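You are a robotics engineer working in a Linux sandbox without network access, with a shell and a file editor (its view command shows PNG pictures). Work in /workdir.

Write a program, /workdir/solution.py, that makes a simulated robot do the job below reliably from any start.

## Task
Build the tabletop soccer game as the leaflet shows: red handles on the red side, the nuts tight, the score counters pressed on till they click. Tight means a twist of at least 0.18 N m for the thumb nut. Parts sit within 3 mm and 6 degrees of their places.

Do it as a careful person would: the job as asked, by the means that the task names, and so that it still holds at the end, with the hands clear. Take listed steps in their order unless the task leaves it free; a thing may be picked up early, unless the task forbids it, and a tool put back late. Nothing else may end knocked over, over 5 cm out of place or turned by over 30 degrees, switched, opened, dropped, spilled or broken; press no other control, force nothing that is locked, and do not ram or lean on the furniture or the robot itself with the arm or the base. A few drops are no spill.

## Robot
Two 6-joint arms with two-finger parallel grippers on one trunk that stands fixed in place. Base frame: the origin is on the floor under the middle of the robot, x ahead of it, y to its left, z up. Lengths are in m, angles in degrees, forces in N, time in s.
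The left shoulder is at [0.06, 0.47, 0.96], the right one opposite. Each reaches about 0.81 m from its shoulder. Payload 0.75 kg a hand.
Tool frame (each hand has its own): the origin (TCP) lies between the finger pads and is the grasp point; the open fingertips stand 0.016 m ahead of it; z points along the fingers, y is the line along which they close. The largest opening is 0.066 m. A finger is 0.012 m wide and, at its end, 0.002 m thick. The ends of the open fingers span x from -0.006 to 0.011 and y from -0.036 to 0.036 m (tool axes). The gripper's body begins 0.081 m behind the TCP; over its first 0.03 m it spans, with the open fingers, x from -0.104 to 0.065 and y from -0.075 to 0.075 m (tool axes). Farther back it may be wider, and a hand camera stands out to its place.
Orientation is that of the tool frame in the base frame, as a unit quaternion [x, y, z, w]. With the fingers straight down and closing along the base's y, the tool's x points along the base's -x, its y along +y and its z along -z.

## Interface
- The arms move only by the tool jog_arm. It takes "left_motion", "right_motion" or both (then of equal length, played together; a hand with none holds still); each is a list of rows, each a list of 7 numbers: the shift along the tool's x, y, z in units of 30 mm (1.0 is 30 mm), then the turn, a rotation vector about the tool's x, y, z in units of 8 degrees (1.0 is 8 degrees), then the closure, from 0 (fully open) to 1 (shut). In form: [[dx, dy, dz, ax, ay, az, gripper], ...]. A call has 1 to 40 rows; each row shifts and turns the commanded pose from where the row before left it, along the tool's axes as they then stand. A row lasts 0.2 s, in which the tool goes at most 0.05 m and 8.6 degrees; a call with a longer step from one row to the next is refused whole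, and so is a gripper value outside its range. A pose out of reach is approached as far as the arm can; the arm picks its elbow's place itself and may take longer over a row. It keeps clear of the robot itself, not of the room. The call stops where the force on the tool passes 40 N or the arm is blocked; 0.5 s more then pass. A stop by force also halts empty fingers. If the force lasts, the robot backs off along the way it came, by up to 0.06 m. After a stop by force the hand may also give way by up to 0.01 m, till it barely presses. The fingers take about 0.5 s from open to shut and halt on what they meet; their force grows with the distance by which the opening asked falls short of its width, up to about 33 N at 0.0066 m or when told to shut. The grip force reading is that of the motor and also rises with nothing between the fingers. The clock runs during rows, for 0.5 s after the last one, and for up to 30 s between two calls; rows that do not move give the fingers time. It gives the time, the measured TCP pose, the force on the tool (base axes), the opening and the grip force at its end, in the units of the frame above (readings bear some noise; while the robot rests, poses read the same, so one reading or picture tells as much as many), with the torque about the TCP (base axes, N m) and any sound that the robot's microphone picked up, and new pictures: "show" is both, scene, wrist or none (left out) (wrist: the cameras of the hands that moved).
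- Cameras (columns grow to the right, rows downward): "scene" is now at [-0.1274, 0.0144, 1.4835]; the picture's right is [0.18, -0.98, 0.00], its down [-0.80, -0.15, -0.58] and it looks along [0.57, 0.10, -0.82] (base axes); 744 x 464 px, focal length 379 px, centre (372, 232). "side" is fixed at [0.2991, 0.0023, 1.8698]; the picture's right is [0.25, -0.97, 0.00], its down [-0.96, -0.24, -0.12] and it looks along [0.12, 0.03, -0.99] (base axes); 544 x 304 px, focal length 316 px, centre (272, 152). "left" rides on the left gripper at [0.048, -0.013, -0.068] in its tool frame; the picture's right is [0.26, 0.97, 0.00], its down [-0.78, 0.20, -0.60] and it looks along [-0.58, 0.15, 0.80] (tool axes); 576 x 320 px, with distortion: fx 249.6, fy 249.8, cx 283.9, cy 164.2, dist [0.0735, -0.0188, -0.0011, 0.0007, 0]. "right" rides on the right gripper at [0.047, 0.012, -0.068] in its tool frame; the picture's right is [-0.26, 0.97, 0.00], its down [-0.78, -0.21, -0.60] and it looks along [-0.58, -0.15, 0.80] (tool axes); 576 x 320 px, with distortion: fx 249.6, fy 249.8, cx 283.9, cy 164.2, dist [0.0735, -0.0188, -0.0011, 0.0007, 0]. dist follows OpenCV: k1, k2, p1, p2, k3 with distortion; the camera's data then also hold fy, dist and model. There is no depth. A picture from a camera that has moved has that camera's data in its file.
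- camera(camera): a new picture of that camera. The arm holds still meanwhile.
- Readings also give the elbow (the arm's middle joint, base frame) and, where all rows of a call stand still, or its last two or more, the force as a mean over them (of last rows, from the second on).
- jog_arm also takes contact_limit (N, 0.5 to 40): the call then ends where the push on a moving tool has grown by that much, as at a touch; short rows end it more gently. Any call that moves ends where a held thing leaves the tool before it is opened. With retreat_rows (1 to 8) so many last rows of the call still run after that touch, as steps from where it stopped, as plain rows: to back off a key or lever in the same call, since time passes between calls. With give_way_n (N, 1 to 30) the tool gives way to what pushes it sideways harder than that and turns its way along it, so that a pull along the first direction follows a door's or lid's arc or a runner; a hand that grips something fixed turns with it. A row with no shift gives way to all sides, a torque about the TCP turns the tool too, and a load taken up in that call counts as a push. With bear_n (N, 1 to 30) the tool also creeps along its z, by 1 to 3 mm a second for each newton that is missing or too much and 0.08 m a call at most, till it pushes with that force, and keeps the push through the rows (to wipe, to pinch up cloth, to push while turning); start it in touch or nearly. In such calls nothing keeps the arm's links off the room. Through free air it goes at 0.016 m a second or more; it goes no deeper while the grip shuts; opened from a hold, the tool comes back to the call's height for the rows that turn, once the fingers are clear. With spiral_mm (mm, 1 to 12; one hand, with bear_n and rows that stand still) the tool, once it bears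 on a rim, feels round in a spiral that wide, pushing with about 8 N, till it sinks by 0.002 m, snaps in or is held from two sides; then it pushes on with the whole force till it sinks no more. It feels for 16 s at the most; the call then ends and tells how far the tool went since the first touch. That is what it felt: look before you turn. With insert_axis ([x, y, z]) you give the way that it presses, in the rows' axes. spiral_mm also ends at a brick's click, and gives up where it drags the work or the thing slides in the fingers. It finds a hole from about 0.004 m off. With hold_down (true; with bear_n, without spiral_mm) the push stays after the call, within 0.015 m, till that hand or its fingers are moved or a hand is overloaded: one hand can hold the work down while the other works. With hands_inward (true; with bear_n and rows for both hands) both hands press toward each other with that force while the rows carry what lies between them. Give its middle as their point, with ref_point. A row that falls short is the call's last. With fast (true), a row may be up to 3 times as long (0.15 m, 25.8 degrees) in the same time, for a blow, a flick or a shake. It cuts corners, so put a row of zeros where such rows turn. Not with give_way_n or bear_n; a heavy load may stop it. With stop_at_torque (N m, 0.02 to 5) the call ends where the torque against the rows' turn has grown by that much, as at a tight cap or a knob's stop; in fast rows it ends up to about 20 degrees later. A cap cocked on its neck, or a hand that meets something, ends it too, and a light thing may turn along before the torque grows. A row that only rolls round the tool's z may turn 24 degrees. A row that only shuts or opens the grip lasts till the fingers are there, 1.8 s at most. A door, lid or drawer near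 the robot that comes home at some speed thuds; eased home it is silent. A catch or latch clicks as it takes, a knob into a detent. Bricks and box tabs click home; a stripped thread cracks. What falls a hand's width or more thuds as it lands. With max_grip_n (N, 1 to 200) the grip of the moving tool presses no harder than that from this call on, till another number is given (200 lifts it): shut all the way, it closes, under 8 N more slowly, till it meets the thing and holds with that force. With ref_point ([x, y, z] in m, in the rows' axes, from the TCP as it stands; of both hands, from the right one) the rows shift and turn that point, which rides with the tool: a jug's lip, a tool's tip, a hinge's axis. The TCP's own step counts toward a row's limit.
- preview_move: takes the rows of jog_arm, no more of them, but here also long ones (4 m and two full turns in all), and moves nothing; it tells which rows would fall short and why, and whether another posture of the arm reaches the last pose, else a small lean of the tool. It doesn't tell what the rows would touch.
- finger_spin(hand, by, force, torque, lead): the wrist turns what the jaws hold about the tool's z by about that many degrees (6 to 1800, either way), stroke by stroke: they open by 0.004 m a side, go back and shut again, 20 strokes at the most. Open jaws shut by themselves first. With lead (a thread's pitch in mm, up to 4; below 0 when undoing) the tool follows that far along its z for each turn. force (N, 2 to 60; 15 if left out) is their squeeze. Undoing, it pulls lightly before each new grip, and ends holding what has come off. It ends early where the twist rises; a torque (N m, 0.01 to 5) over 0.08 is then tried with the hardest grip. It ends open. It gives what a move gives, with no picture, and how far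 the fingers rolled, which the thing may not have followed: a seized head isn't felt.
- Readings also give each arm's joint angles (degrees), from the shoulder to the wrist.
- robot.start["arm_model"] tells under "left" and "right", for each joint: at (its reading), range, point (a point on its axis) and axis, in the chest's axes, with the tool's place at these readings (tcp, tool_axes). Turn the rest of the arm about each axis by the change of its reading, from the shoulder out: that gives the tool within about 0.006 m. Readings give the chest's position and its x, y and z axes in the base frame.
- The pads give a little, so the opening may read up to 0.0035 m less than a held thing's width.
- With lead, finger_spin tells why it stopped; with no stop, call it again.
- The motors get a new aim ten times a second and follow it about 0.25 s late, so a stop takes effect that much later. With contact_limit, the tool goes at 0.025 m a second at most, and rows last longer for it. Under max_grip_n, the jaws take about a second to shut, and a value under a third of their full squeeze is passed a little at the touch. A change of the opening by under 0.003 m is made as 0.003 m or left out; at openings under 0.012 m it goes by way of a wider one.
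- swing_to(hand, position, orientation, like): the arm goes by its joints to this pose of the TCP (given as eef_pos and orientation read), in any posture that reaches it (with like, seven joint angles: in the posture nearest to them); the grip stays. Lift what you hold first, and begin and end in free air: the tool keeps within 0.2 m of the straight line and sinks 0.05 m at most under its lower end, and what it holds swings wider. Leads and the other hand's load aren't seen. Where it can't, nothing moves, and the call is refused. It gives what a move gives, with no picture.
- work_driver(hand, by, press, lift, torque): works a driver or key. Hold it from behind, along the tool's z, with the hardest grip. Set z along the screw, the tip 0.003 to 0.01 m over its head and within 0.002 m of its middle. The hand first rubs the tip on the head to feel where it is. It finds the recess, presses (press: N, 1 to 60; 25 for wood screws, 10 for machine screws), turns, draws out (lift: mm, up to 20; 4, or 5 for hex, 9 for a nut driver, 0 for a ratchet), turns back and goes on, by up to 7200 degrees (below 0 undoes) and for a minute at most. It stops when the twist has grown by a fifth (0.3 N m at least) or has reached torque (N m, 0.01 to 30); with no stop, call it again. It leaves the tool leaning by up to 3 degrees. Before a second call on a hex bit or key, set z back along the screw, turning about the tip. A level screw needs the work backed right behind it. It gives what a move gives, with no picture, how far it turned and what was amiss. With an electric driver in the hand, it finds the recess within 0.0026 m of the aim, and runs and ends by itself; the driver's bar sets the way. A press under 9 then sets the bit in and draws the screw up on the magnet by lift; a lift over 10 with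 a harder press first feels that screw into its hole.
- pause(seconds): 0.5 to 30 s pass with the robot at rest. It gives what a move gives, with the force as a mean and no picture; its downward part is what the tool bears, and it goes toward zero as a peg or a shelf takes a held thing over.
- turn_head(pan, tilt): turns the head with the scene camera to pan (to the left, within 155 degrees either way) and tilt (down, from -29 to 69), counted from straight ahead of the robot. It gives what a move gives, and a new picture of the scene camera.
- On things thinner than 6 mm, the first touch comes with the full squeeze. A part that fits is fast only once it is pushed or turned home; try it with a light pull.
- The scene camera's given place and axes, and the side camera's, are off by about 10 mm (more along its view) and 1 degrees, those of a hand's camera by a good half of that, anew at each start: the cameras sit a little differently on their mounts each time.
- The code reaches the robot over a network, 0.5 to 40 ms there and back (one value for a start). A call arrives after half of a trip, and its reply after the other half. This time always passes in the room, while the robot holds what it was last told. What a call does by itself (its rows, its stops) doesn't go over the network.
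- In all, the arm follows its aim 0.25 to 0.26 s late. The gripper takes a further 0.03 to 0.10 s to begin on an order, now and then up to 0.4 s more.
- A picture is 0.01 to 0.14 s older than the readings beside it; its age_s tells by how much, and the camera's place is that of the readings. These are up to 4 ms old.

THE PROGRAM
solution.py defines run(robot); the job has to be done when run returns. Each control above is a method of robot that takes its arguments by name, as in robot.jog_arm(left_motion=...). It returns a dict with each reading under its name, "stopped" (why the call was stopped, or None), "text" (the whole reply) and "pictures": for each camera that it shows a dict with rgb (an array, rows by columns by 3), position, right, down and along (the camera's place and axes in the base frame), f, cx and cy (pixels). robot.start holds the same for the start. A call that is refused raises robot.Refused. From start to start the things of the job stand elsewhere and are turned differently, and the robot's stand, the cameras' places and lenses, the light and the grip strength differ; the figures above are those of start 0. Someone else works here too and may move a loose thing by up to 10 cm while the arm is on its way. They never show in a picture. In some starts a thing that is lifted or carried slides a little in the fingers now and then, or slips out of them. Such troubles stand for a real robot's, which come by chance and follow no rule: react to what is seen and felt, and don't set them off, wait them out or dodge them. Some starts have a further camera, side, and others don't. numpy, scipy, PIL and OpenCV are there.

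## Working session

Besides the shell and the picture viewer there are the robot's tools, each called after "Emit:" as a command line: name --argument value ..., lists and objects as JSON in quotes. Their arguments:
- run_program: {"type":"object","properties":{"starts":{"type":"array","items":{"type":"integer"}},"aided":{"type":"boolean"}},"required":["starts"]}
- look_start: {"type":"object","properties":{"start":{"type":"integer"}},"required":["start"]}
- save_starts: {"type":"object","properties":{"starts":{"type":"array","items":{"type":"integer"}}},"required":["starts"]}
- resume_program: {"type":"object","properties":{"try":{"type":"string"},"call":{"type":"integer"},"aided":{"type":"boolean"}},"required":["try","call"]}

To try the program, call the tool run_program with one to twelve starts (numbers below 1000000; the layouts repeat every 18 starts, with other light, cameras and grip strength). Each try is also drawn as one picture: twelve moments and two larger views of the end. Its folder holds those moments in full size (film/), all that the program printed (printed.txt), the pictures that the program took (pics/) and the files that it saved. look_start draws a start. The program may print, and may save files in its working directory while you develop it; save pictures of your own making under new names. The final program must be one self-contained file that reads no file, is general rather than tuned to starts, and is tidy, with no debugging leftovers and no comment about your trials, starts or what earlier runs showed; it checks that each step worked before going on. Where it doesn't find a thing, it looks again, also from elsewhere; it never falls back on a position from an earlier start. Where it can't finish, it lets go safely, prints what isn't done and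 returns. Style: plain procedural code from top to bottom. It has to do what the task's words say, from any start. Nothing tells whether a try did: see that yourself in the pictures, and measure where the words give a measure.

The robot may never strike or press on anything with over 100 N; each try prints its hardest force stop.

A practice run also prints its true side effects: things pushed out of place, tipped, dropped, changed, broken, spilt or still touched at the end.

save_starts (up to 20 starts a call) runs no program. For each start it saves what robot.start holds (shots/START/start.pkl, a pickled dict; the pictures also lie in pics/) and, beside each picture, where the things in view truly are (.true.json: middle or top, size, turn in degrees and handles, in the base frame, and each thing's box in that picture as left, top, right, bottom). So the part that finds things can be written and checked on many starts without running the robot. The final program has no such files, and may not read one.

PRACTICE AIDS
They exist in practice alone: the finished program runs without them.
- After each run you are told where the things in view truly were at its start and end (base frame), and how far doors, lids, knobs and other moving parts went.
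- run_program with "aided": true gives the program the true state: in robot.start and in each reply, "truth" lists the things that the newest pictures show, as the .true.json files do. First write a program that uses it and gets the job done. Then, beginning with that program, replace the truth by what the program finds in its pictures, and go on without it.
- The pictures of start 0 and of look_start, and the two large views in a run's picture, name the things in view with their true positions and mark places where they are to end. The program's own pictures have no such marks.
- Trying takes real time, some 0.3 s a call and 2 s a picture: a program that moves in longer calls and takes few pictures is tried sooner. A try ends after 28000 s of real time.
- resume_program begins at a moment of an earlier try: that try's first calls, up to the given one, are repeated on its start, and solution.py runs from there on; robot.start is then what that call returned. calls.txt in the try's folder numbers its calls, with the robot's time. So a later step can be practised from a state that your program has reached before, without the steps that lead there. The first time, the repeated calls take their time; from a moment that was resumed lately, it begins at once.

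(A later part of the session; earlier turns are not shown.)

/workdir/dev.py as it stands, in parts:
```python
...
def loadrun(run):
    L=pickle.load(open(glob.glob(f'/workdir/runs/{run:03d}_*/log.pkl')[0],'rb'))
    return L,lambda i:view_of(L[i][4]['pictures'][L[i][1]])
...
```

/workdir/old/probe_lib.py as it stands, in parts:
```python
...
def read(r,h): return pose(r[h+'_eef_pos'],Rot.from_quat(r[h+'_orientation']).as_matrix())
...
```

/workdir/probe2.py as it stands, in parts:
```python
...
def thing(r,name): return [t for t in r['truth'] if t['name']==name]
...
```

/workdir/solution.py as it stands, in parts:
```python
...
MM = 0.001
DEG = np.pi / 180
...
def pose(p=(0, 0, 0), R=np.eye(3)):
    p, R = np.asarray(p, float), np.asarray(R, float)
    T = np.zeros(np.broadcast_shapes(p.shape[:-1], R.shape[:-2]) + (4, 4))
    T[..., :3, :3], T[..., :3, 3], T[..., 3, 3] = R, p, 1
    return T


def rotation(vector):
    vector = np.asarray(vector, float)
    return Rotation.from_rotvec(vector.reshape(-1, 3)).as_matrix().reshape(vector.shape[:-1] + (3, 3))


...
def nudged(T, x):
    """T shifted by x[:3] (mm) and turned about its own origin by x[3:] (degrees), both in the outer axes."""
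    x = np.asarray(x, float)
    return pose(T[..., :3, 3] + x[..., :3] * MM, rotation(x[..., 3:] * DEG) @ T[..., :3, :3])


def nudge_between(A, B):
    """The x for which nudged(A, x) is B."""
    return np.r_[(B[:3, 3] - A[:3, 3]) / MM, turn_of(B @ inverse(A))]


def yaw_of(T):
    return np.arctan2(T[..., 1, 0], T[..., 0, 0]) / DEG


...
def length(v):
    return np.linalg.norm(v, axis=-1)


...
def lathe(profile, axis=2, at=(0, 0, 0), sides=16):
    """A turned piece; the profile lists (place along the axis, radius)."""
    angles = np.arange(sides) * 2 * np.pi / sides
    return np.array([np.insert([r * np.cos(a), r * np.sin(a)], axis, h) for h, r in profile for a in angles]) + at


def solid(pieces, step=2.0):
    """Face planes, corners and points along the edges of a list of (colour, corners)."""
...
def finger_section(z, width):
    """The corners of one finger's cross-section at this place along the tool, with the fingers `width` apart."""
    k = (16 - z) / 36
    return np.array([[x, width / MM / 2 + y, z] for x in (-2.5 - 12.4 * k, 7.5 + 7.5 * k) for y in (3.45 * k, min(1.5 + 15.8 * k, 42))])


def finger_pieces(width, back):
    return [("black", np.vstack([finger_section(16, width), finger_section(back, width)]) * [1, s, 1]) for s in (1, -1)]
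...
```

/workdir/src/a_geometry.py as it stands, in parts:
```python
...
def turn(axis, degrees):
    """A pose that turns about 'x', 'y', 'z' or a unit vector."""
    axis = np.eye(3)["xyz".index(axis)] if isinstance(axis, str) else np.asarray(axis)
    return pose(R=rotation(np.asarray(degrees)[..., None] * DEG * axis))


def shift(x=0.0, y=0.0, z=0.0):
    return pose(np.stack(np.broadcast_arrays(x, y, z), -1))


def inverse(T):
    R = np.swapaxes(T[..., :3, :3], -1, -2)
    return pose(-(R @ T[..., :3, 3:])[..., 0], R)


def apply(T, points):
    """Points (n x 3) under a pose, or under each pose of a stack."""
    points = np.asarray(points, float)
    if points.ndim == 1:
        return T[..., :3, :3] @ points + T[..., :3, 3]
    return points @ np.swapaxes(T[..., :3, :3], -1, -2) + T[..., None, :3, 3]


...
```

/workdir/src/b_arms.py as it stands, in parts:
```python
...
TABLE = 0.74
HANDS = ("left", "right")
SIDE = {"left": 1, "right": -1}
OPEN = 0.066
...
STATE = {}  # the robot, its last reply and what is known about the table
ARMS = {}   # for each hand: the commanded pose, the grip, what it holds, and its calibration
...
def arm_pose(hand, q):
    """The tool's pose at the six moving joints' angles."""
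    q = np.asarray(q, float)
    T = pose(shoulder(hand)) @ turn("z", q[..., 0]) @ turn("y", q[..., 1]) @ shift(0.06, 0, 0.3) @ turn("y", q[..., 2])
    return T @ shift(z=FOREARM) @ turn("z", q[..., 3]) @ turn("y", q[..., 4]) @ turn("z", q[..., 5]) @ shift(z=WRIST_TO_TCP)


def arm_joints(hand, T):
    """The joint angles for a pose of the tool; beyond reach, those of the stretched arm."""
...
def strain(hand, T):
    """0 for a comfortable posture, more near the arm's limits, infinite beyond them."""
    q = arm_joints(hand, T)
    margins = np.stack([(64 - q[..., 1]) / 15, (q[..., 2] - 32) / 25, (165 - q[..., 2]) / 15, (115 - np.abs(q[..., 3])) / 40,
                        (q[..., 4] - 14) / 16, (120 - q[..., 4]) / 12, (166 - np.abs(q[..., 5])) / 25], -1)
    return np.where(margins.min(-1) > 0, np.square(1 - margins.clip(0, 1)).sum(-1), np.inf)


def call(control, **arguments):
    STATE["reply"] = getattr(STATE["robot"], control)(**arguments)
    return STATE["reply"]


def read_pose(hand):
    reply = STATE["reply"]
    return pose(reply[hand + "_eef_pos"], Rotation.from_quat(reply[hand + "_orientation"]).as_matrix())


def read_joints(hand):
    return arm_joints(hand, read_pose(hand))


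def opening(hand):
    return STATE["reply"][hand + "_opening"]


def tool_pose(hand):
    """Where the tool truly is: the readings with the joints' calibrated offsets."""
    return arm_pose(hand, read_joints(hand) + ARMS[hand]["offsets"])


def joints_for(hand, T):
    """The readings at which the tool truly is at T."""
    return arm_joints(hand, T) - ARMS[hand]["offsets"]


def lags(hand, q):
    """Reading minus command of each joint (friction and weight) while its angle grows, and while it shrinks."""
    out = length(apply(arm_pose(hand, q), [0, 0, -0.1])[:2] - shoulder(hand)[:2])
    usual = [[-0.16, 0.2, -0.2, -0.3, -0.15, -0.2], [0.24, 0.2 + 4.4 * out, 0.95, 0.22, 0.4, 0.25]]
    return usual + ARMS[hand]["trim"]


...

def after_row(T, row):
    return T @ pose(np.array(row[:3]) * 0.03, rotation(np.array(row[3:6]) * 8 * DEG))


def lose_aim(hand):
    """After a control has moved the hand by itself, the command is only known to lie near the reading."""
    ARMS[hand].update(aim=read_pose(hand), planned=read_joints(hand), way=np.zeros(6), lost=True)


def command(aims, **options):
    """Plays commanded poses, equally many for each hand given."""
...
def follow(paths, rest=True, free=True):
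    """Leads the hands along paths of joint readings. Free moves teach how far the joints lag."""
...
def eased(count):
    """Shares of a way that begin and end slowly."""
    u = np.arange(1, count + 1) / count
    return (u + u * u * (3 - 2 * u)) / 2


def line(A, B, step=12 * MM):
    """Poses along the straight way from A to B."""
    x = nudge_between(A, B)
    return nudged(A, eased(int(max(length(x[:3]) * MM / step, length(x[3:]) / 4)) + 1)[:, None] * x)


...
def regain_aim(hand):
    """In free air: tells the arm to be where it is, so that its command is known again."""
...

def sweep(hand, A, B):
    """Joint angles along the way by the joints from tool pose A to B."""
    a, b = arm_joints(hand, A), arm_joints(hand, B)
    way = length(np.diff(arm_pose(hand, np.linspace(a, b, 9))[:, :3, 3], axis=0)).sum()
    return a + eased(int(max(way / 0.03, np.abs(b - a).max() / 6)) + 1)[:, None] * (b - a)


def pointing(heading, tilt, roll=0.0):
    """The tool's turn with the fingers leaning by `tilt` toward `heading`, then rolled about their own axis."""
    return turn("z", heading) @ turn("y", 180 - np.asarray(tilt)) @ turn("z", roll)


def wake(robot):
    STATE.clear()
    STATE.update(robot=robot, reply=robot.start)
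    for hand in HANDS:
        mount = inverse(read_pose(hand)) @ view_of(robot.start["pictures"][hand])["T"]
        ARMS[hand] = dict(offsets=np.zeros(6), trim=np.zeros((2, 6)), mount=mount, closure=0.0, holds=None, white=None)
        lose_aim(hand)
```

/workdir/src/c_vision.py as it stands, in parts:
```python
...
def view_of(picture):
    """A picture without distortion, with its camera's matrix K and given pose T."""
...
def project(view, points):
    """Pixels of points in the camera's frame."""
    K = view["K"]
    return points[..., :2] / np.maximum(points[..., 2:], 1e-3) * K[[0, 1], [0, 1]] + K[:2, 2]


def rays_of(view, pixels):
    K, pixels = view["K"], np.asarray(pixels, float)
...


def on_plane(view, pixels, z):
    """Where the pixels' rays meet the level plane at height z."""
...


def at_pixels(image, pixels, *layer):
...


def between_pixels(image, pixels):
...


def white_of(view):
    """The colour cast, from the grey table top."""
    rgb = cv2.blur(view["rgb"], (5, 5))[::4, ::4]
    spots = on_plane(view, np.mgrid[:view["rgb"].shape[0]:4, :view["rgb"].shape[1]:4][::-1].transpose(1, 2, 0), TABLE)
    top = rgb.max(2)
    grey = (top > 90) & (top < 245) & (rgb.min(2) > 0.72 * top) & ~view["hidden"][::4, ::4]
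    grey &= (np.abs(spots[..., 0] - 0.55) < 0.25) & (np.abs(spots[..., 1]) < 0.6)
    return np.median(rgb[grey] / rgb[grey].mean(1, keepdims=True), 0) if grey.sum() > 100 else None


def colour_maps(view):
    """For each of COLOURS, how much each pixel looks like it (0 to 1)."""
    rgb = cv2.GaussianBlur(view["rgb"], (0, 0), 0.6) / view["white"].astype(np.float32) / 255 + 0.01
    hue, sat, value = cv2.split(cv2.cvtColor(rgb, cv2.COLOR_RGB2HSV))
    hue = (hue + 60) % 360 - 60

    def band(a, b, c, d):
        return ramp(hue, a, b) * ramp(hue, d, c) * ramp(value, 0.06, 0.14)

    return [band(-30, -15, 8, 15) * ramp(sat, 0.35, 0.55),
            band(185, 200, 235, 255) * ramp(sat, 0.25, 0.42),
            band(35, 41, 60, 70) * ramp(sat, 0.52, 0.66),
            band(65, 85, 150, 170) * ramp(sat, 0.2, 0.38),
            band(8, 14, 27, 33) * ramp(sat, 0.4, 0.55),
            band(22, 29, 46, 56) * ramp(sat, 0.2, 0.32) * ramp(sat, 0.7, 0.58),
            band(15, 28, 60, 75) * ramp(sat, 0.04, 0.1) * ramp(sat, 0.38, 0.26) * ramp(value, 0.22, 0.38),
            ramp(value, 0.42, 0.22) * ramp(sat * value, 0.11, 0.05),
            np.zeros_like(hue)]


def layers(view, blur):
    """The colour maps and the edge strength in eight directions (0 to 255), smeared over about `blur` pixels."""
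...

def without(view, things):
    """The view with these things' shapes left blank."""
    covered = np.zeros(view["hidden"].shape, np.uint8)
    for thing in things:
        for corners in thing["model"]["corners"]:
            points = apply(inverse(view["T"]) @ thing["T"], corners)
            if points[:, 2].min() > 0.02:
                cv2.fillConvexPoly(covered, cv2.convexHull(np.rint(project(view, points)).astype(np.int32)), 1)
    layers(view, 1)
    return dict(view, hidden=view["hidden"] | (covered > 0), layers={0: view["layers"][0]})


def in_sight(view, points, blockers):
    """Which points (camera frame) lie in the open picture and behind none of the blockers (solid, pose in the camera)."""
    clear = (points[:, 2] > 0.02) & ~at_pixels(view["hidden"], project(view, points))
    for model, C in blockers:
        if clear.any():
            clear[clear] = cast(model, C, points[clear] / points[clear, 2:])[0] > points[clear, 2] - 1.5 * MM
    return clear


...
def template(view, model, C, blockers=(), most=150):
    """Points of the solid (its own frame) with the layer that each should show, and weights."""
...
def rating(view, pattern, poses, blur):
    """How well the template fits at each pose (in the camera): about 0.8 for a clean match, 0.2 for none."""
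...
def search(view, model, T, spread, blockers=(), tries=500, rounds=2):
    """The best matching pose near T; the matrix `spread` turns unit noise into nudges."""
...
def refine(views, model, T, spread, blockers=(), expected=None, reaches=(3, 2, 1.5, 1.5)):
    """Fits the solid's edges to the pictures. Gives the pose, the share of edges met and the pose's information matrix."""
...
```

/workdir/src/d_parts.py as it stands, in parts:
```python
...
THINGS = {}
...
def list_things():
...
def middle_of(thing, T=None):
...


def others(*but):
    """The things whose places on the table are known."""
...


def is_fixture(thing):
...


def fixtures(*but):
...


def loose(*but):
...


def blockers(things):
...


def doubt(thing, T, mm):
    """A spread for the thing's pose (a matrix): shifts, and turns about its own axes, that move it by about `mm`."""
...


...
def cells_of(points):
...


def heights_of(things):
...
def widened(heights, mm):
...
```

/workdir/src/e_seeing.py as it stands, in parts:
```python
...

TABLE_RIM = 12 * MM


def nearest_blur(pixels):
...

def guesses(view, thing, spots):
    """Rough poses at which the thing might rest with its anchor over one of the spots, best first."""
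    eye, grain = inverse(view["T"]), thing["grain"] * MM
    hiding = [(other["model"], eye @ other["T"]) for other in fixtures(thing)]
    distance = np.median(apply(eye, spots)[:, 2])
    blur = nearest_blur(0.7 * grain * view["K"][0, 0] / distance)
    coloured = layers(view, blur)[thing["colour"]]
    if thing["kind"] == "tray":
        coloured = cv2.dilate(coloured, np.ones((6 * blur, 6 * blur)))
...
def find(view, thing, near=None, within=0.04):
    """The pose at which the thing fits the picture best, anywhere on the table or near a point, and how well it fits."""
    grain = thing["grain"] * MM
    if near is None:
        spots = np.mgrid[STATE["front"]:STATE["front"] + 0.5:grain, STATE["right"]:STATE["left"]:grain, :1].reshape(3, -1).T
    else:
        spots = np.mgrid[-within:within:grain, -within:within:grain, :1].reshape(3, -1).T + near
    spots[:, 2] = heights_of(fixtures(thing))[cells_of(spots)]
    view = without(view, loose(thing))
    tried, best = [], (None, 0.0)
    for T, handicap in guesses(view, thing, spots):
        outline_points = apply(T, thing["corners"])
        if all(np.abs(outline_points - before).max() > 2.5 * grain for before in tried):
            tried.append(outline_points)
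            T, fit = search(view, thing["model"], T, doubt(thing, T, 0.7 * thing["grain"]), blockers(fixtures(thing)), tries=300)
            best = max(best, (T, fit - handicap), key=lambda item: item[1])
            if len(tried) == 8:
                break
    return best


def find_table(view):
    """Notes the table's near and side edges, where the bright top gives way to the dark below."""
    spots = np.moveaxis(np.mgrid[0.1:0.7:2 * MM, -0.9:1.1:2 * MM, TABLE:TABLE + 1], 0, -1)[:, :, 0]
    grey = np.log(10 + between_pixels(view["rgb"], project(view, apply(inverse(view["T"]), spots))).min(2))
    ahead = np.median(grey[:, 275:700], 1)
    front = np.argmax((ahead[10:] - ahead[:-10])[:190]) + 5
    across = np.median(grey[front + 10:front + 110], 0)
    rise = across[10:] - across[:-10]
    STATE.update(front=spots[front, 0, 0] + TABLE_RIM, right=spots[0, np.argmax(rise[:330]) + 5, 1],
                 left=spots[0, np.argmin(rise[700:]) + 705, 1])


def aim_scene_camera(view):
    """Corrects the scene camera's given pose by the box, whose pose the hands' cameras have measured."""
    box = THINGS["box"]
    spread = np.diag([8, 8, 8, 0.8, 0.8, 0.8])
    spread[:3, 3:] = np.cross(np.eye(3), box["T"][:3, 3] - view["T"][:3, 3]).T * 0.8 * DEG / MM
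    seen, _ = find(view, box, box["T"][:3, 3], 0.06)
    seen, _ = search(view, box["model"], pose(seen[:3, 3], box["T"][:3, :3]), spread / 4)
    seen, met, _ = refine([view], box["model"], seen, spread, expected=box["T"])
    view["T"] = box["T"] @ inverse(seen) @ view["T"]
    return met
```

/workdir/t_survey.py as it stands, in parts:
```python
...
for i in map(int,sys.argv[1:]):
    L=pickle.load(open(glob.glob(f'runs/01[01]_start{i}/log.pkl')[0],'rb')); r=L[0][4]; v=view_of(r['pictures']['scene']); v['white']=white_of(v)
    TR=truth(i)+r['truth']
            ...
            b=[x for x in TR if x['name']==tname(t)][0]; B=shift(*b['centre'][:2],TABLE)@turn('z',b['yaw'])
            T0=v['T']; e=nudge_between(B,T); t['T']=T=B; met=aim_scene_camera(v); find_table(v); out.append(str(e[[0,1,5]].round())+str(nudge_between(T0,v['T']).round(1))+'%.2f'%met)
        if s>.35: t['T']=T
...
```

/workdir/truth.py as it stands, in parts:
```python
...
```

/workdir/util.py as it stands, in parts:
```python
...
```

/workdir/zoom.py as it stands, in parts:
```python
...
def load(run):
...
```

View /workdir/v/b.png

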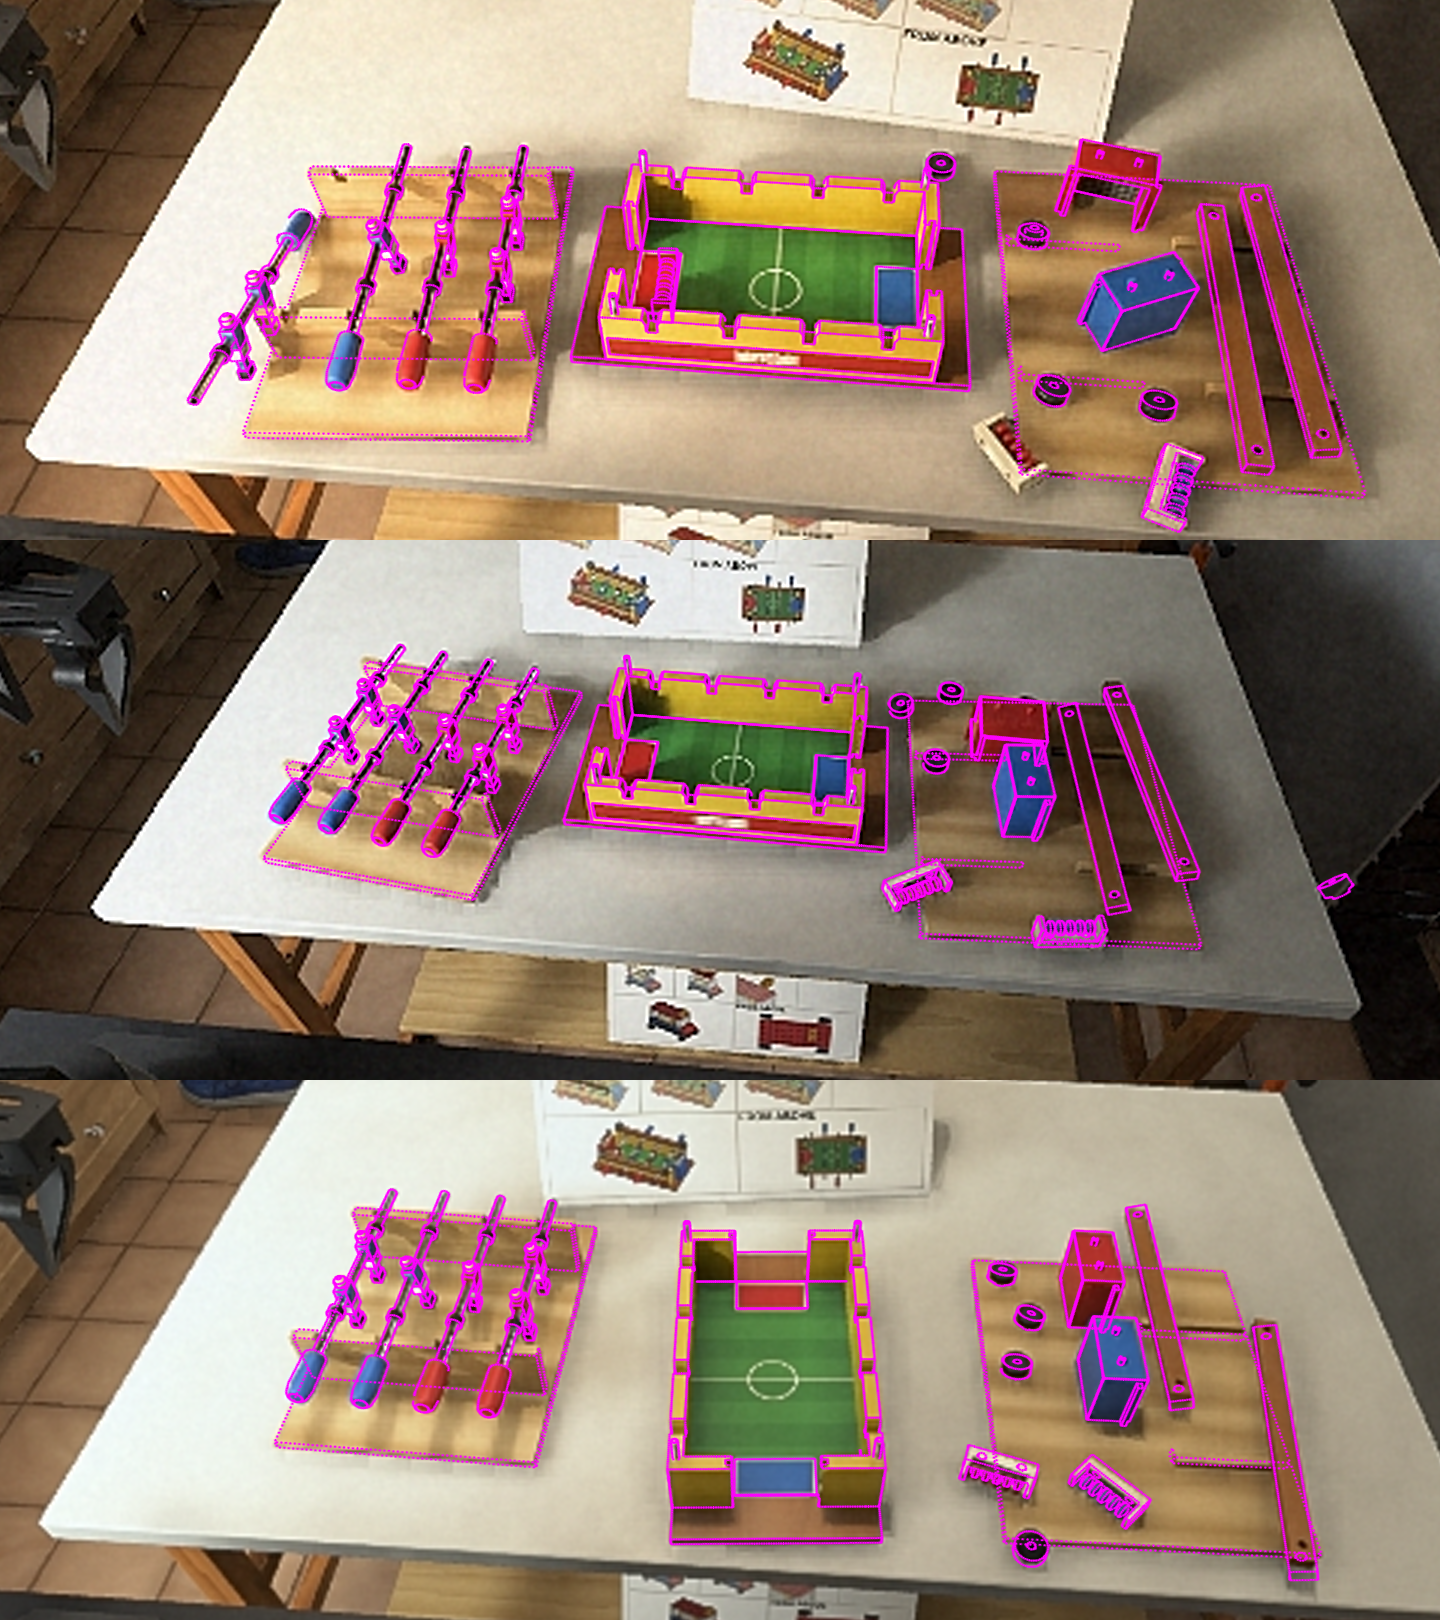

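```bash
cd /workdir && rm -f v/*.png && python3 - <<'EOF'
s=open('/workdir/src/c_vision.py').read()
a=s.index('def without(view, things)'); b=s.index('def in_sight')
s=s[:a]+'''def shade(view, mask, points, value):
    """Paints the convex shape of points (camera frame) into a mask."""
    if points[:, 2].min() > 0.01:
        cv2.fillConvexPoly(mask, cv2.convexHull(np.rint(project(view, points)).astype(np.int32)), value)


'''+s[b:]
open('/workdir/src/c_vision.py','w').write(s)
s=open('/workdir/src/e_seeing.py').read()
s=s.replace('''def guesses(''','''def without_others(view, thing):
    """The view with blanks for the other loose things, and for whatever has the thing's colour on the fixed ones."""
    blank = np.zeros(view["hidden"].shape, np.uint8)
    for other in fixtures(thing) + loose(thing):
        for colour, corners in zip(other["model"]["colours"], other["model"]["corners"]):
            if other["kind"] != "tray" or thing["kind"] == "tray":
                shade(view, blank, apply(inverse(view["T"]) @ other["T"], corners), int(colour == thing["colour"] or not is_fixture(other)))
    layers(view, 1)
    return dict(view, hidden=view["hidden"] | (blank > 0), layers={0: view["layers"][0]})


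def guesses(''',1)
s=s.replace("view = without(view, loose(thing))","view = without_others(view, thing)")
s=s.replace('''            if len(tried) == 8:
                break
    return best
''','''            if len(tried) == 8:
                break
    if thing["kind"] == "box" and best[0] is not None:
        eye, ends = inverse(view["T"]), [best[0], best[0] @ turn("z", 180)]
        best = max(ends, key=lambda T: rating(view, template(view, thing["model"], eye @ T, most=1500), (eye @ T)[None], 1)), best[1]
    return best
''')
s=s.replace('''np.log(10 + between_pixels(view["rgb"], project(view, apply(inverse(view["T"]), spots))).min(2))''','''between_pixels(view["rgb"], project(view, apply(inverse(view["T"]), spots))).min(2)''')
s=s.replace('''STATE["right"]:STATE["left"]:grain''','''STATE["right"] + 0.03:STATE["left"] - 0.03:grain''')
open('/workdir/src/e_seeing.py','w').write(s)
EOF
export OMP_NUM_THREADS=1; python3 t_survey.py 0 1 2 3 4 5 6 7 8 > /tmp/a & python3 t_survey.py 9 10 11 12 13 14 15 16 17 > /tmp/b; wait; cat /tmp/a /tmp/b | sed -E 's/ [a-z0-9]+ [0-9.]+\/-?[0-9]+( |$)/ /g; s/ [a-z0-9]+ [0-9.]+\/-?[0-9]+( |$)/ /g'
python3 - <<'EOF'
import sys; sys.path.insert(0,'/workdir')
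from dev import *
cal=pickle.load(open('cal14.pkl','rb')); L,V=loadrun(9); v=V(57); o,G,G0=cal['right']; v['T']=arm_pose('right',arm_joints('right',v['T']@inverse(G0))+o)@G
for x,y in ((385,262),(412,260),(410,370),(445,360),(425,430),(455,430),(770,172)):
    print(apply(inverse(shift(.435,-.25)@turn('z',-90)),on_plane(v,np.array([576-(x+200)/2-.5,320-(y+200)/2-.5]),.756))*1000)
EOF
```

```text
0 front 0.334 -0.53 0.68 7s [-18.  15.   0.][11.2 -4.  -2.4 -0.7 -0.7 -0.1]0.89 redg 0.70/2 redkr 0.43/2 rai1 0.73/16!! nut1 0.71/0 nut4 0.55/112!!
1 front 0.282 -0.58 0.62 9s [  9. -10.  -2.][-1.2 -0.7 10.9  0.4  0.2  0.4]0.84 redg 0.73/36!! redkr 0.42/2 redc 0.41/2 nut3 0.65/3 
2 front 0.286 -0.53 0.68 7s [50.  2. -0.][-13.5  -2.1  -4.7  -0.1   1.8   0.2]0.82 redg 0.70/2 redkr 0.41/3 redc 0.56/2 nut3 0.69/2 
3 front 0.286 -0.58 0.63 8s [ 1. -2.  1.][-5.5  1.3  8.   0.1 -0.9 -0.1]0.82 redg 0.68/10 redkr 0.40/2 redc 0.43/1 nut3 0.66/1 nut4 0.55/205!!
4 front 0.284 -0.58 0.63 6s [ -3. -11.  -2.][ 1.1  2.   2.  -0.3 -0.   1. ]0.86 redg 0.77/1 redkr 0.37/1 redc 0.37/435!! nut3 0.52/10 
5 front 0.248 -0.48 0.73 7s [-2. 16.  1.][ 3.9 -4.7 -1.5 -0.5  0.1 -0.4]0.89 redg 0.81/1 redkr 0.45/1 redc 0.50/7 nut3 0.62/10 
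6 front 0.286 -0.43 0.78 7s [7. 7. 1.][ 0.7  0.5  0.3  0.6  0.5 -1.2]0.84 redg 0.70/4 redkr 0.37/5 redc 0.47/2 nut3 0.48/2 
7 front 0.246 -0.48 0.73 9s [20. -2. -0.][-10.3  -1.7   4.8   0.3   0.9  -0. ]0.82 redg 0.70/2 redkr 0.44/46!! blukr 0.46/29!! rai2 0.59/16!! nut2 0.68/7 
8 front 0.282 -0.58 0.63 8s [ 2. -2. -1.][  9.3  -3.  -10.3   0.   -0.2   0.6]0.89 redg 0.78/4 redkr 0.47/4 redc 0.65/2 nut3 0.67/5 
9 front 0.332 -0.47 0.73 7s [12. 11.  1.][ 3.  -2.4 -2.3 -0.3  0.8 -0.3]0.83 redg 0.79/13 redkr 0.39/4 redc 0.43/4 nut3 0.58/2 
10 front 0.332 -0.58 0.63 9s [-13.  27.   1.][14.3 -9.9 -2.6 -0.8  0.1 -0.6]0.87 redg 0.83/2 blug 0.72/27!! blukr 0.48/4 bluc 0.57/6 nut4 0.55/75!!
11 front 0.294 -0.57 0.64 7s [-5. 25.  3.][ 3.6 -0.   0.5 -0.4 -0.1 -1.7]0.90 redg 0.71/8 redkr 0.40/3 redc 0.39/3 nut3 0.58/4 
12 front 0.284 -0.57 0.63 7s [ 26. -15.  -1.][-9.9  8.4  2.7  0.3  0.7  0.1]0.81 redg 0.65/6 redkr 0.40/3 redc 0.54/1 nut3 0.67/3 
13 front 0.334 -0.50 0.68 7s [ -8. -17.  -2.][-17.    2.7  14.6   0.5  -0.7   0.4]0.82 redg 0.75/3 redkr 0.40/2 redc 0.44/2 nut3 0.57/5 
14 front 0.248 -0.53 0.69 9s [16.  2.  0.][ 10.9   1.1 -17.6  -0.3   0.7   0.2]0.84 redg 0.68/2 redkr 0.43/6 redc 0.42/4 nut3 0.61/1 
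15 front 0.284 -0.58 0.63 9s [-3.  1.  1.][-0.1 -1.7  0.4  0.1 -0.5 -0.2]0.89 redg 0.80/9 redkr 0.42/6 redc 0.54/5 nut3 0.63/7 
16 front 0.236 -0.53 0.68 11s [-7. 25.  1.][ 0.7 -5.5  6.2 -0.5 -0.2 -1.5]0.82 redg 0.66/3 redkr 0.43/1 redc 0.45/3 nut3 0.69/3 
17 front 0.332 -0.53 0.69 8s [27. 10.  1.][  7.4  -1.7 -12.8  -0.6   1.3  -0.1]0.81 redg 0.63/29!! redkr 0.47/4 rai1 0.65/18!! rai2 0.56/18!! nut2 0.66/8 nut4 0.54/155!!
[ 23.53 -80.9  756.  ]
[ 24.96 -71.78 756.  ]
[ 57.17 -81.57 756.  ]
[ 57.04 -70.46 756.  ]
[ 72.81 -81.57 756.  ]
[ 74.84 -73.31 756.  ]
[ 23.13  75.29 756.  ]
```

```bash
cd /workdir && cat > src/f_moving.py <<'EOF'


# ---------------------------------------------------------------- keeping clear of things

def gripper_points():
    """Points on the shut fingers (with the side that each opens to) and on the gripper's body."""
    sections = [finger_section(z, 0) for z in (16, 12, 7, 1, -6, -14, -23, -33, -45, -58, -70)]
    finger = np.vstack(sections + [(s[[0, 1]] + s[[2, 3]]) / 2 for s in sections[3:]])
    plate = [(x, y, z) for x in (-40, -20, 0, 20, 40) for y in range(-75, 76, 25) for z in (-81, -111) if z == -81 or abs(x) == 40]
    motor = [(x, y, z) for x in (-104, -82, -60) for y in (-25, 0, 25) for z in (-83, -115, -145)]
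    camera = [(x, y, z) for x in (32, 48, 65) for y in (-30, -10, 10, 30) for z in (-60, -85)]
    wrist = lathe([(-140, 45), (-175, 45), (-210, 45), (-245, 45)], sides=8)
    return (np.vstack([finger, finger * [1, -1, 1]]) * MM, np.repeat([[0, 1, 0], [0, -1, 0]], len(finger), 0),
            np.vstack([plate, motor, camera, wrist]) * MM)


FINGER_POINTS, FINGER_SIDES, BODY_POINTS = gripper_points()


def obstacles(*but):
    """Height maps with three widths of margin. The widest also shuts off the back of the table, where the leaflet stands."""
    heights = heights_of(others(*but))
    wide = widened(heights, 12)
    wide[cells_of(np.array([STATE["front"] + 0.44, 0]))[0]:] = TABLE + 0.32
    return widened(heights, 2), widened(heights, 6), wide


def gap(heights, tools, points):
    """How high the lowest of the points stays over the map, for each tool pose."""
    gaps = [np.zeros(0)]
    for part in np.array_split(tools, len(tools) // 400 + 1):
        spots = apply(part, points)
        gaps.append((spots[..., 2] - heights[cells_of(spots)]).min(-1))
    return np.concatenate(gaps)


def fingers_at(width):
    return FINGER_POINTS + FINGER_SIDES * width / 2


def held_pose(hand):
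    return tool_pose(hand) @ ARMS[hand]["grip"]


def raised(T, height):
    return shift(z=height) @ T


def travel(hand, T):
    """Takes the tool to T: up as far as is needed, across by the joints, and down."""
    arm, here, wide = ARMS[hand], tool_pose(hand), obstacles()[2]
    points = np.vstack([BODY_POINTS, fingers_at(opening(hand))])
    if arm["holds"] is not None:
        points = np.vstack([points, apply(arm["grip"], arm["holds"]["model"]["p"][::12])])
    routes = []
    for level in np.arange(min(here[2, 3], T[2, 3]), max(here[2, 3], T[2, 3], 1.0) + 0.01, 0.01):
        A, B = raised(here, max(level - here[2, 3], 0)), raised(T, max(level - T[2, 3], 0))
        across = sweep(hand, A, B)
        routes.append((min(gap(wide, arm_pose(hand, sweep(hand, A, B, 3)), points).min(), 0.018), -level, A, across, B))
    _, _, A, across, B = max(routes, key=lambda route: route[:2])
    follow({hand: np.vstack([joints_for(hand, line(here, A, 0.02)), across - arm["offsets"], joints_for(hand, line(B, T, 0.02))])})


def park(hand):
    """Moves the hand out of the way of the other hand and of the scene camera."""
    spot = shift(0.3, 0.5 * SIDE[hand], 1.05) @ pointing(0, 0)
    if length(tool_pose(hand)[:3, 3] - spot[:3, 3]) > 0.03:
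        travel(hand, spot)


def other_hand(hand):
    return HANDS[hand == "left"]


# ---------------------------------------------------------------- looking with the hands' cameras

def hide_fingers(view, mount, width):
    mask = np.zeros(view["hidden"].shape, np.uint8)
    for _, corners in finger_pieces(width, -50):
        shade(view, mask, apply(inverse(mount), corners * MM), 1)
    return view["hidden"] | (cv2.dilate(mask, np.ones((7, 7))) > 0)


def wrist_picture(hand):
    """A new picture of the hand's camera, with the joint readings that belong to it."""
    command({hand: [ARMS[hand]["aim"]]}, show="wrist")
    view = view_of(STATE["reply"]["pictures"][hand])
    view["joints"] = arm_joints(hand, view["T"] @ inverse(ARMS[hand]["given mount"]))
    return view


def wrist_view(hand):
    arm, view = ARMS[hand], wrist_picture(hand)
    view["tool"] = arm_pose(hand, view["joints"] + arm["offsets"])
    view.update(T=view["tool"] @ arm["mount"], white=arm["white"], hidden=hide_fingers(view, arm["mount"], opening(hand)))
    return view


def viewpoints(hand, target, points, distances, but=()):
    """Tool poses whose camera has the target beside the fingers, with a cost that grows where the points don't show."""
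    arm = ARMS[hand]
    heading, tilt, roll, distance = (g.ravel() for g in np.meshgrid(range(0, 360, 30), (0, 15, 30, 45), range(0, 360, 30), distances))
    R = pointing(heading, tilt, roll)
    ray = rays_of(arm["lens"], [arm["lens"]["K"][0, 2], 70])
    spot = apply(arm["mount"], distance[:, None] * ray / length(ray))
    tools = pose(target - (R[:, :3, :3] @ spot[..., None])[..., 0]) @ R
    cost = 2 * strain(hand, tools) + 4 * distance
    usable = np.isfinite(cost) & ((tilt > 0) | (heading == 0))
    usable[usable] = gap(obstacles()[2], tools[usable], np.vstack([BODY_POINTS, fingers_at(OPEN)])) > 0.025
    tools, cost = tools[usable], cost[usable]
    cameras = tools @ arm["mount"]
    sight = cameras[:, None, :3, 3] - points
    steps = points[:, None] + sight[:, :, None] * np.linspace(0.04, 0.6, 20)[:, None]
    unseen = (heights_of(others(*but))[cells_of(steps)] > steps[..., 2]).any(-1)
    unseen |= at_pixels(hide_fingers(arm["lens"], arm["mount"], OPEN), project(arm["lens"], apply(inverse(cameras), points)))
    slope = np.arccos(sight[..., 2].mean(1) / length(sight.mean(1))) / DEG
    way = np.abs(arm_joints(hand, tools) - read_joints(hand)).max(1)
    return tools, cost + 5 * unseen.mean(1) + ((slope - 22) / 25) ** 2 + way / 500


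def sample_points(thing):
    marks = thing["model"]["p"]
    return apply(thing["T"], marks[np.linspace(0, len(marks) - 1, 24).astype(int)])


# ---------------------------------------------------------------- calibration: joint offsets and camera mounts

def adjust(sightings, finger_poses):
    """Finds the joints' offsets, the cameras' mounts and the box's pose that agree best with what the cameras saw."""
    box, start = THINGS["box"], THINGS["box"]["T"]

    def unpack(x):
        arms = {hand: (y[:6], nudged(ARMS[hand]["given mount"], y[6:])) for hand, y in zip(HANDS, (x[:12], x[12:24]))}
        return arms, nudged(shift(*start[:2, 3], TABLE) @ turn("z", yaw_of(start)), [x[24], x[25], 0, 0, 0, x[26]])

    def misses(x):
        arms, B = unpack(x)
        return np.array([nudge_between(B, arm_pose(hand, q + arms[hand][0]) @ arms[hand][1] @ C) for hand, q, C in sightings])

    def residuals(x):
        fingers = [nudge_between(np.eye(4), unpack(x)[0][hand][1] @ C) / [0.2, 0.2, 0.5, 0.4, 0.4, 0.1] for hand, C in finger_poses.items()]
        usual = np.tile([2] * 6 + [10] * 3 + [0.7] * 3, 2)
        return np.r_[(misses(x) / [0.7, 0.7, 0.7, 0.2, 0.2, 0.15]).ravel(), np.ravel(fingers), x[:24] / usual, x[24:] / 50]

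    x = least_squares(residuals, np.zeros(27), loss="soft_l1", ftol=1e-4).x
    arms, box["T"] = unpack(x)
    for hand in HANDS:
        ARMS[hand]["offsets"], ARMS[hand]["mount"] = arms[hand]
    return length(misses(x)[:, :3])


def varied_views(hand, count=7):
    """Pictures of the box from postures that differ as much as they can."""
    box = THINGS["box"]
    tools, cost = viewpoints(hand, middle_of(box) + [0, 0.03 * SIDE[hand], 0], sample_points(box), (0.2, 0.25), [box])
    tools = tools[(cost < cost.min() + 2.5) & (tools[:, 2, 3] > TABLE + 0.15)]
    joints = arm_joints(hand, tools) / [15, 15, 25, 30, 25, 80]
    chosen = [length(joints - joints.mean(0)).argmin()]
    while len(chosen) < count:
        chosen.append(length(joints[:, None] - joints[chosen]).min(1).argmax())
    views = []
    for k in sorted(chosen, key=lambda k: joints[k, 5]):
        travel(hand, tools[k])
        views.append(wrist_picture(hand))
    park(hand)
    return views


def calibrate():
    """The readings are some degrees off. Pictures of the box and of the fingers show by how much. True if they agree."""
    box, sightings, finger_poses = THINGS["box"], [], {}
    fingers = solid(finger_pieces(OPEN, -20), 1)
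    for hand in HANDS:
        arm, views = ARMS[hand], varied_views(hand)
        blend = dict(views[0], rgb=np.mean([view["rgb"] for view in views], 0), T=arm["given mount"], layers={})
        spread = np.diag([8, 8, 8, 0.6, 0.6, 0.6])
        T = refine([blend], fingers, search(blend, fingers, np.eye(4), spread, rounds=3)[0], spread, expected=np.eye(4))[0]
        finger_poses[hand] = inverse(blend["T"]) @ T
        arm["mount"] = inverse(finger_poses[hand])
        for view in views:
            view.update(T=arm_pose(hand, view["joints"] + arm["offsets"]) @ arm["mount"], hidden=hide_fingers(view, arm["mount"], OPEN))
        arm["white"] = white_of(views)
        while views:
            view = views.pop()
            view.update(T=arm_pose(hand, view["joints"] + arm["offsets"]) @ arm["mount"], white=arm["white"])
            spread = np.diag([15, 15, 8, 2, 2, 3])
            T, fit = search(view, box["model"], box["T"], spread, rounds=3)
            T, met, _ = refine([view], box["model"], T, spread)
            if fit > 0.5 and met > 0.6:
                sightings.append((hand, view["joints"], inverse(view["T"]) @ T))
                misses = adjust(sightings, finger_poses)
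    return all(sum(miss < 2.5 for miss, sighting in zip(misses, sightings) if sighting[0] == hand) >= 5 for hand in HANDS) if sightings else False
EOF
python3 - <<'EOF'
s=open('/workdir/src/b_arms.py').read()
s=s.replace('''def sweep(hand, A, B):''','''def sweep(hand, A, B, fineness=1):''').replace("eased(int(max(way / 0.03, np.abs(b - a).max() / 6)) + 1)","eased(int(fineness * max(way / 0.03, np.abs(b - a).max() / 6)) + 1)")
s=s[:s.index('def wake(robot)')]+'''def wake(robot):
    STATE.clear()
    STATE.update(robot=robot, reply=robot.start)
    for hand in HANDS:
        lens = view_of(robot.start["pictures"][hand])
        mount = inverse(read_pose(hand)) @ lens["T"]
        ARMS[hand] = {"offsets": np.zeros(6), "trim": np.zeros((2, 6)), "given mount": mount, "mount": mount,
                      "lens": dict(K=lens["K"], hidden=lens["hidden"]), "closure": 0.0, "holds": None}
        lose_aim(hand)
        regain_aim(hand)
'''
s=s.replace('''def after_row(T, row):
    return T @ pose(np.array(row[:3]) * 0.03, rotation(np.array(row[3:6]) * 8 * DEG))


''','')
s=s.replace('''    """After a control has moved the hand by itself, the command is only known to lie near the reading."""
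    ARMS[hand].update(aim=read_pose(hand), planned=read_joints(hand), way=np.zeros(6), lost=True)''','''    """After a control has moved the hand by itself, the command is only known to lie near the reading."""
    q = read_joints(hand)
    ARMS[hand].update(aim=arm_pose(hand, q - lags(hand, q).mean(0)), planned=q, way=np.zeros(6), lost=True)''')
s=s.replace("(q[..., 2] - 32) / 25","(q[..., 2] - 24) / 30")
open('/workdir/src/b_arms.py','w').write(s)
s=open('/workdir/src/c_vision.py').read()
a=s.index('def white_of(view)'); b=s.index('def colour_maps')
s=s[:a]+'''def white_of(views):
    """A camera's colour cast, from the grey table top."""
    greys = [np.ones((20, 3))]
    for view in views:
        rgb = cv2.blur(view["rgb"], (5, 5))[::4, ::4]
        spots = on_plane(view, np.mgrid[:view["rgb"].shape[0]:4, :view["rgb"].shape[1]:4][::-1].transpose(1, 2, 0), TABLE)
        top = rgb.max(2)
        grey = (top > 70) & (top < 245) & (rgb.min(2) > 0.72 * top) & ~view["hidden"][::4, ::4]
        grey &= (np.abs(spots[..., 0] - 0.55) < 0.25) & (np.abs(spots[..., 1]) < 0.6)
        greys.append(rgb[grey] / rgb[grey].mean(1, keepdims=True))
    return np.median(np.vstack(greys), 0)


'''+s[b:]
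open('/workdir/src/c_vision.py','w').write(s)
s=open('/workdir/src/e_seeing.py').read()
a=s.index('def aim_scene_camera')
s=s[:a]+'''def scene_view():
    """A new picture of the head's camera, which stays aimed at the table."""
    view = view_of(STATE["robot"].camera(camera="scene")["pictures"]["scene"])
    view["T"] = STATE.get("head camera", view["T"])
    view["white"] = white_of([view])
    return view


def correct_head_camera(view):
    """Corrects the given pose of the head's camera by the box, whose pose the hands' cameras have measured."""
    box = THINGS["box"]
    spread = np.diag([8, 8, 8, 0.8, 0.8, 0.8])
    spread[:3, 3:] = np.cross(np.eye(3), box["T"][:3, 3] - view["T"][:3, 3]).T * 0.8 * DEG / MM
    seen, _ = find(view, box, box["T"][:3, 3], 0.07)
    seen, _ = search(view, box["model"], pose(seen[:3, 3], box["T"][:3, :3]), spread / 4)
    seen, _, _ = refine([view], box["model"], seen, spread, expected=box["T"])
    STATE["head camera"] = view["T"] = box["T"] @ inverse(seen) @ view["T"]


def survey(view):
    """Checks in a picture of the whole table where the things are, and searches for those that have moved."""
    for thing in others():
        if not thing["fitted"]:
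            spread = doubt(thing, thing["T"], 3)
            T, fit = search(without_others(view, thing), thing["model"], thing["T"], spread, blockers(fixtures(thing)), tries=200)
            if fit < LEAST_FIT[thing["kind"]] - 0.05 or length((middle_of(thing, T) - middle_of(thing))[:2]) > 0.015:
                thing["T"] = None
    for thing in THINGS.values():
        if thing["T"] is None:
            T, fit = find(view, thing)
            if fit > LEAST_FIT[thing["kind"]]:
                thing["T"] = T
'''
s=s.replace("TABLE_RIM = 12 * MM\n",'TABLE_RIM = 12 * MM\nLEAST_FIT = dict(box=0.5, tray=0.45, goal=0.52, rod=0.3, rail=0.45, counter=0.33, nut=0.43)\n')
open('/workdir/src/e_seeing.py','w').write(s)
s=open('/workdir/t_survey.py').read()
s=s.replace("white_of(v)","white_of([v])").replace("met=aim_scene_camera(v)","correct_head_camera(v); met=0")
open('/workdir/t_survey.py','w').write(s)
EOF
cat > probe2.py <<'EOF'


# ======== development harness
import pickle,os,time,glob,traceback
np.set_printoptions(precision=2,suppress=True,linewidth=200)
class Spy:
    def __init__(s,robot): s.r=robot; s.start=robot.start; s.Refused=robot.Refused; s.n=0; s.truth={}
    def __getattr__(s,name):
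        def f(**k):
            r=getattr(s.r,name)(**k); s.n+=1
            e=extra(r)
            if name not in('jog_arm','camera','swing_to','turn_head') or r.get('stopped') or any(w in ' '.join(e).lower() for w in ('sound','heard','click','thud','spiral','left the')) or 'bear_n' in k:
                print('   [%d %s]'%(s.n,name),r.get('stopped'),e)
            return r
        return f
def extra(r): return [l for l in r['text'].split('\n') if l and not l.startswith(('left','right','chest','head','clock','It is shown'))]
def strip(): return {n:{k:t[k] for k in t if k in('T','fitted','done','hint')} for n,t in THINGS.items()}
def checkpoint(tag):
    n=STATE['robot'].n
    pickle.dump(({h:dict(a,holds=a['holds'] and a['holds']['name']) for h,a in ARMS.items()},{k:v for k,v in STATE.items() if k not in('robot','reply')},strip(),n),open('ck_%s.pkl'%tag,'wb'))
    print('== checkpoint',tag,'call',n,'clock',STATE['reply'].get('clock'),'cpu %.0f'%time.process_time())
def restore(robot,path):
    a,s,t,n=pickle.load(open(path,'rb')); list_things(); STATE.clear(); STATE.update(s,robot=robot,reply=robot.start); robot.n=n
    for k in t: THINGS[k].update(t[k])
    for h in a: ARMS[h]=dict(a[h],holds=a[h]['holds'] and THINGS[a[h]['holds']])
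KEEP=[0]
def keep(view,tag,items=()):
    KEEP[0]+=1
    pickle.dump((dict(view,layers={},rgb=view['rgb'].astype(np.uint8)),[(t['name'],T) for t,T in items],strip()),open('view_%03d_%s.pkl'%(KEEP[0],tag.replace(' ','_')),'wb'))
def show(T): return '(%.1f %.1f %.1f yaw %.1f tilt %.1f)'%(*T[:3,3]*1000,yaw_of(T),np.degrees(np.arccos(np.clip(T[2,2],-1,1))))
EOF
cat > main.py <<'EOF'
def run(robot):
    robot=Spy(robot)
    wake(robot); list_things()
    STATE['front']=.4
    for h in HANDS: park(h)
    call('turn_head',pan=5,tilt=50)
    v=scene_view(); find_table(v); box=THINGS['box']; box['T'],s=find(v,box); print(show(box['T']),s)
    _a=adjust
    def adj(*a):
        m=_a(*a); STATE['m']=m; return m
    globals()['adjust']=adj
    print(calibrate(),STATE['m'],show(box['T']))
    for h in HANDS: print(ARMS[h]['offsets'],nudge_between(ARMS[h]['given mount'],ARMS[h]['mount']),ARMS[h]['white'])
    correct_head_camera(v); find_table(v); survey(v)
    for t in THINGS.values(): print(t['name'],None if t['T'] is None else middle_of(t)*1000,end='; ')
    checkpoint('cal')
EOF
cat > mk.sh <<'EOF'
cat src/*.py probe2.py ${1:-main.py} > solution.py
EOF
sh mk.sh
```

```text
(no output)
```

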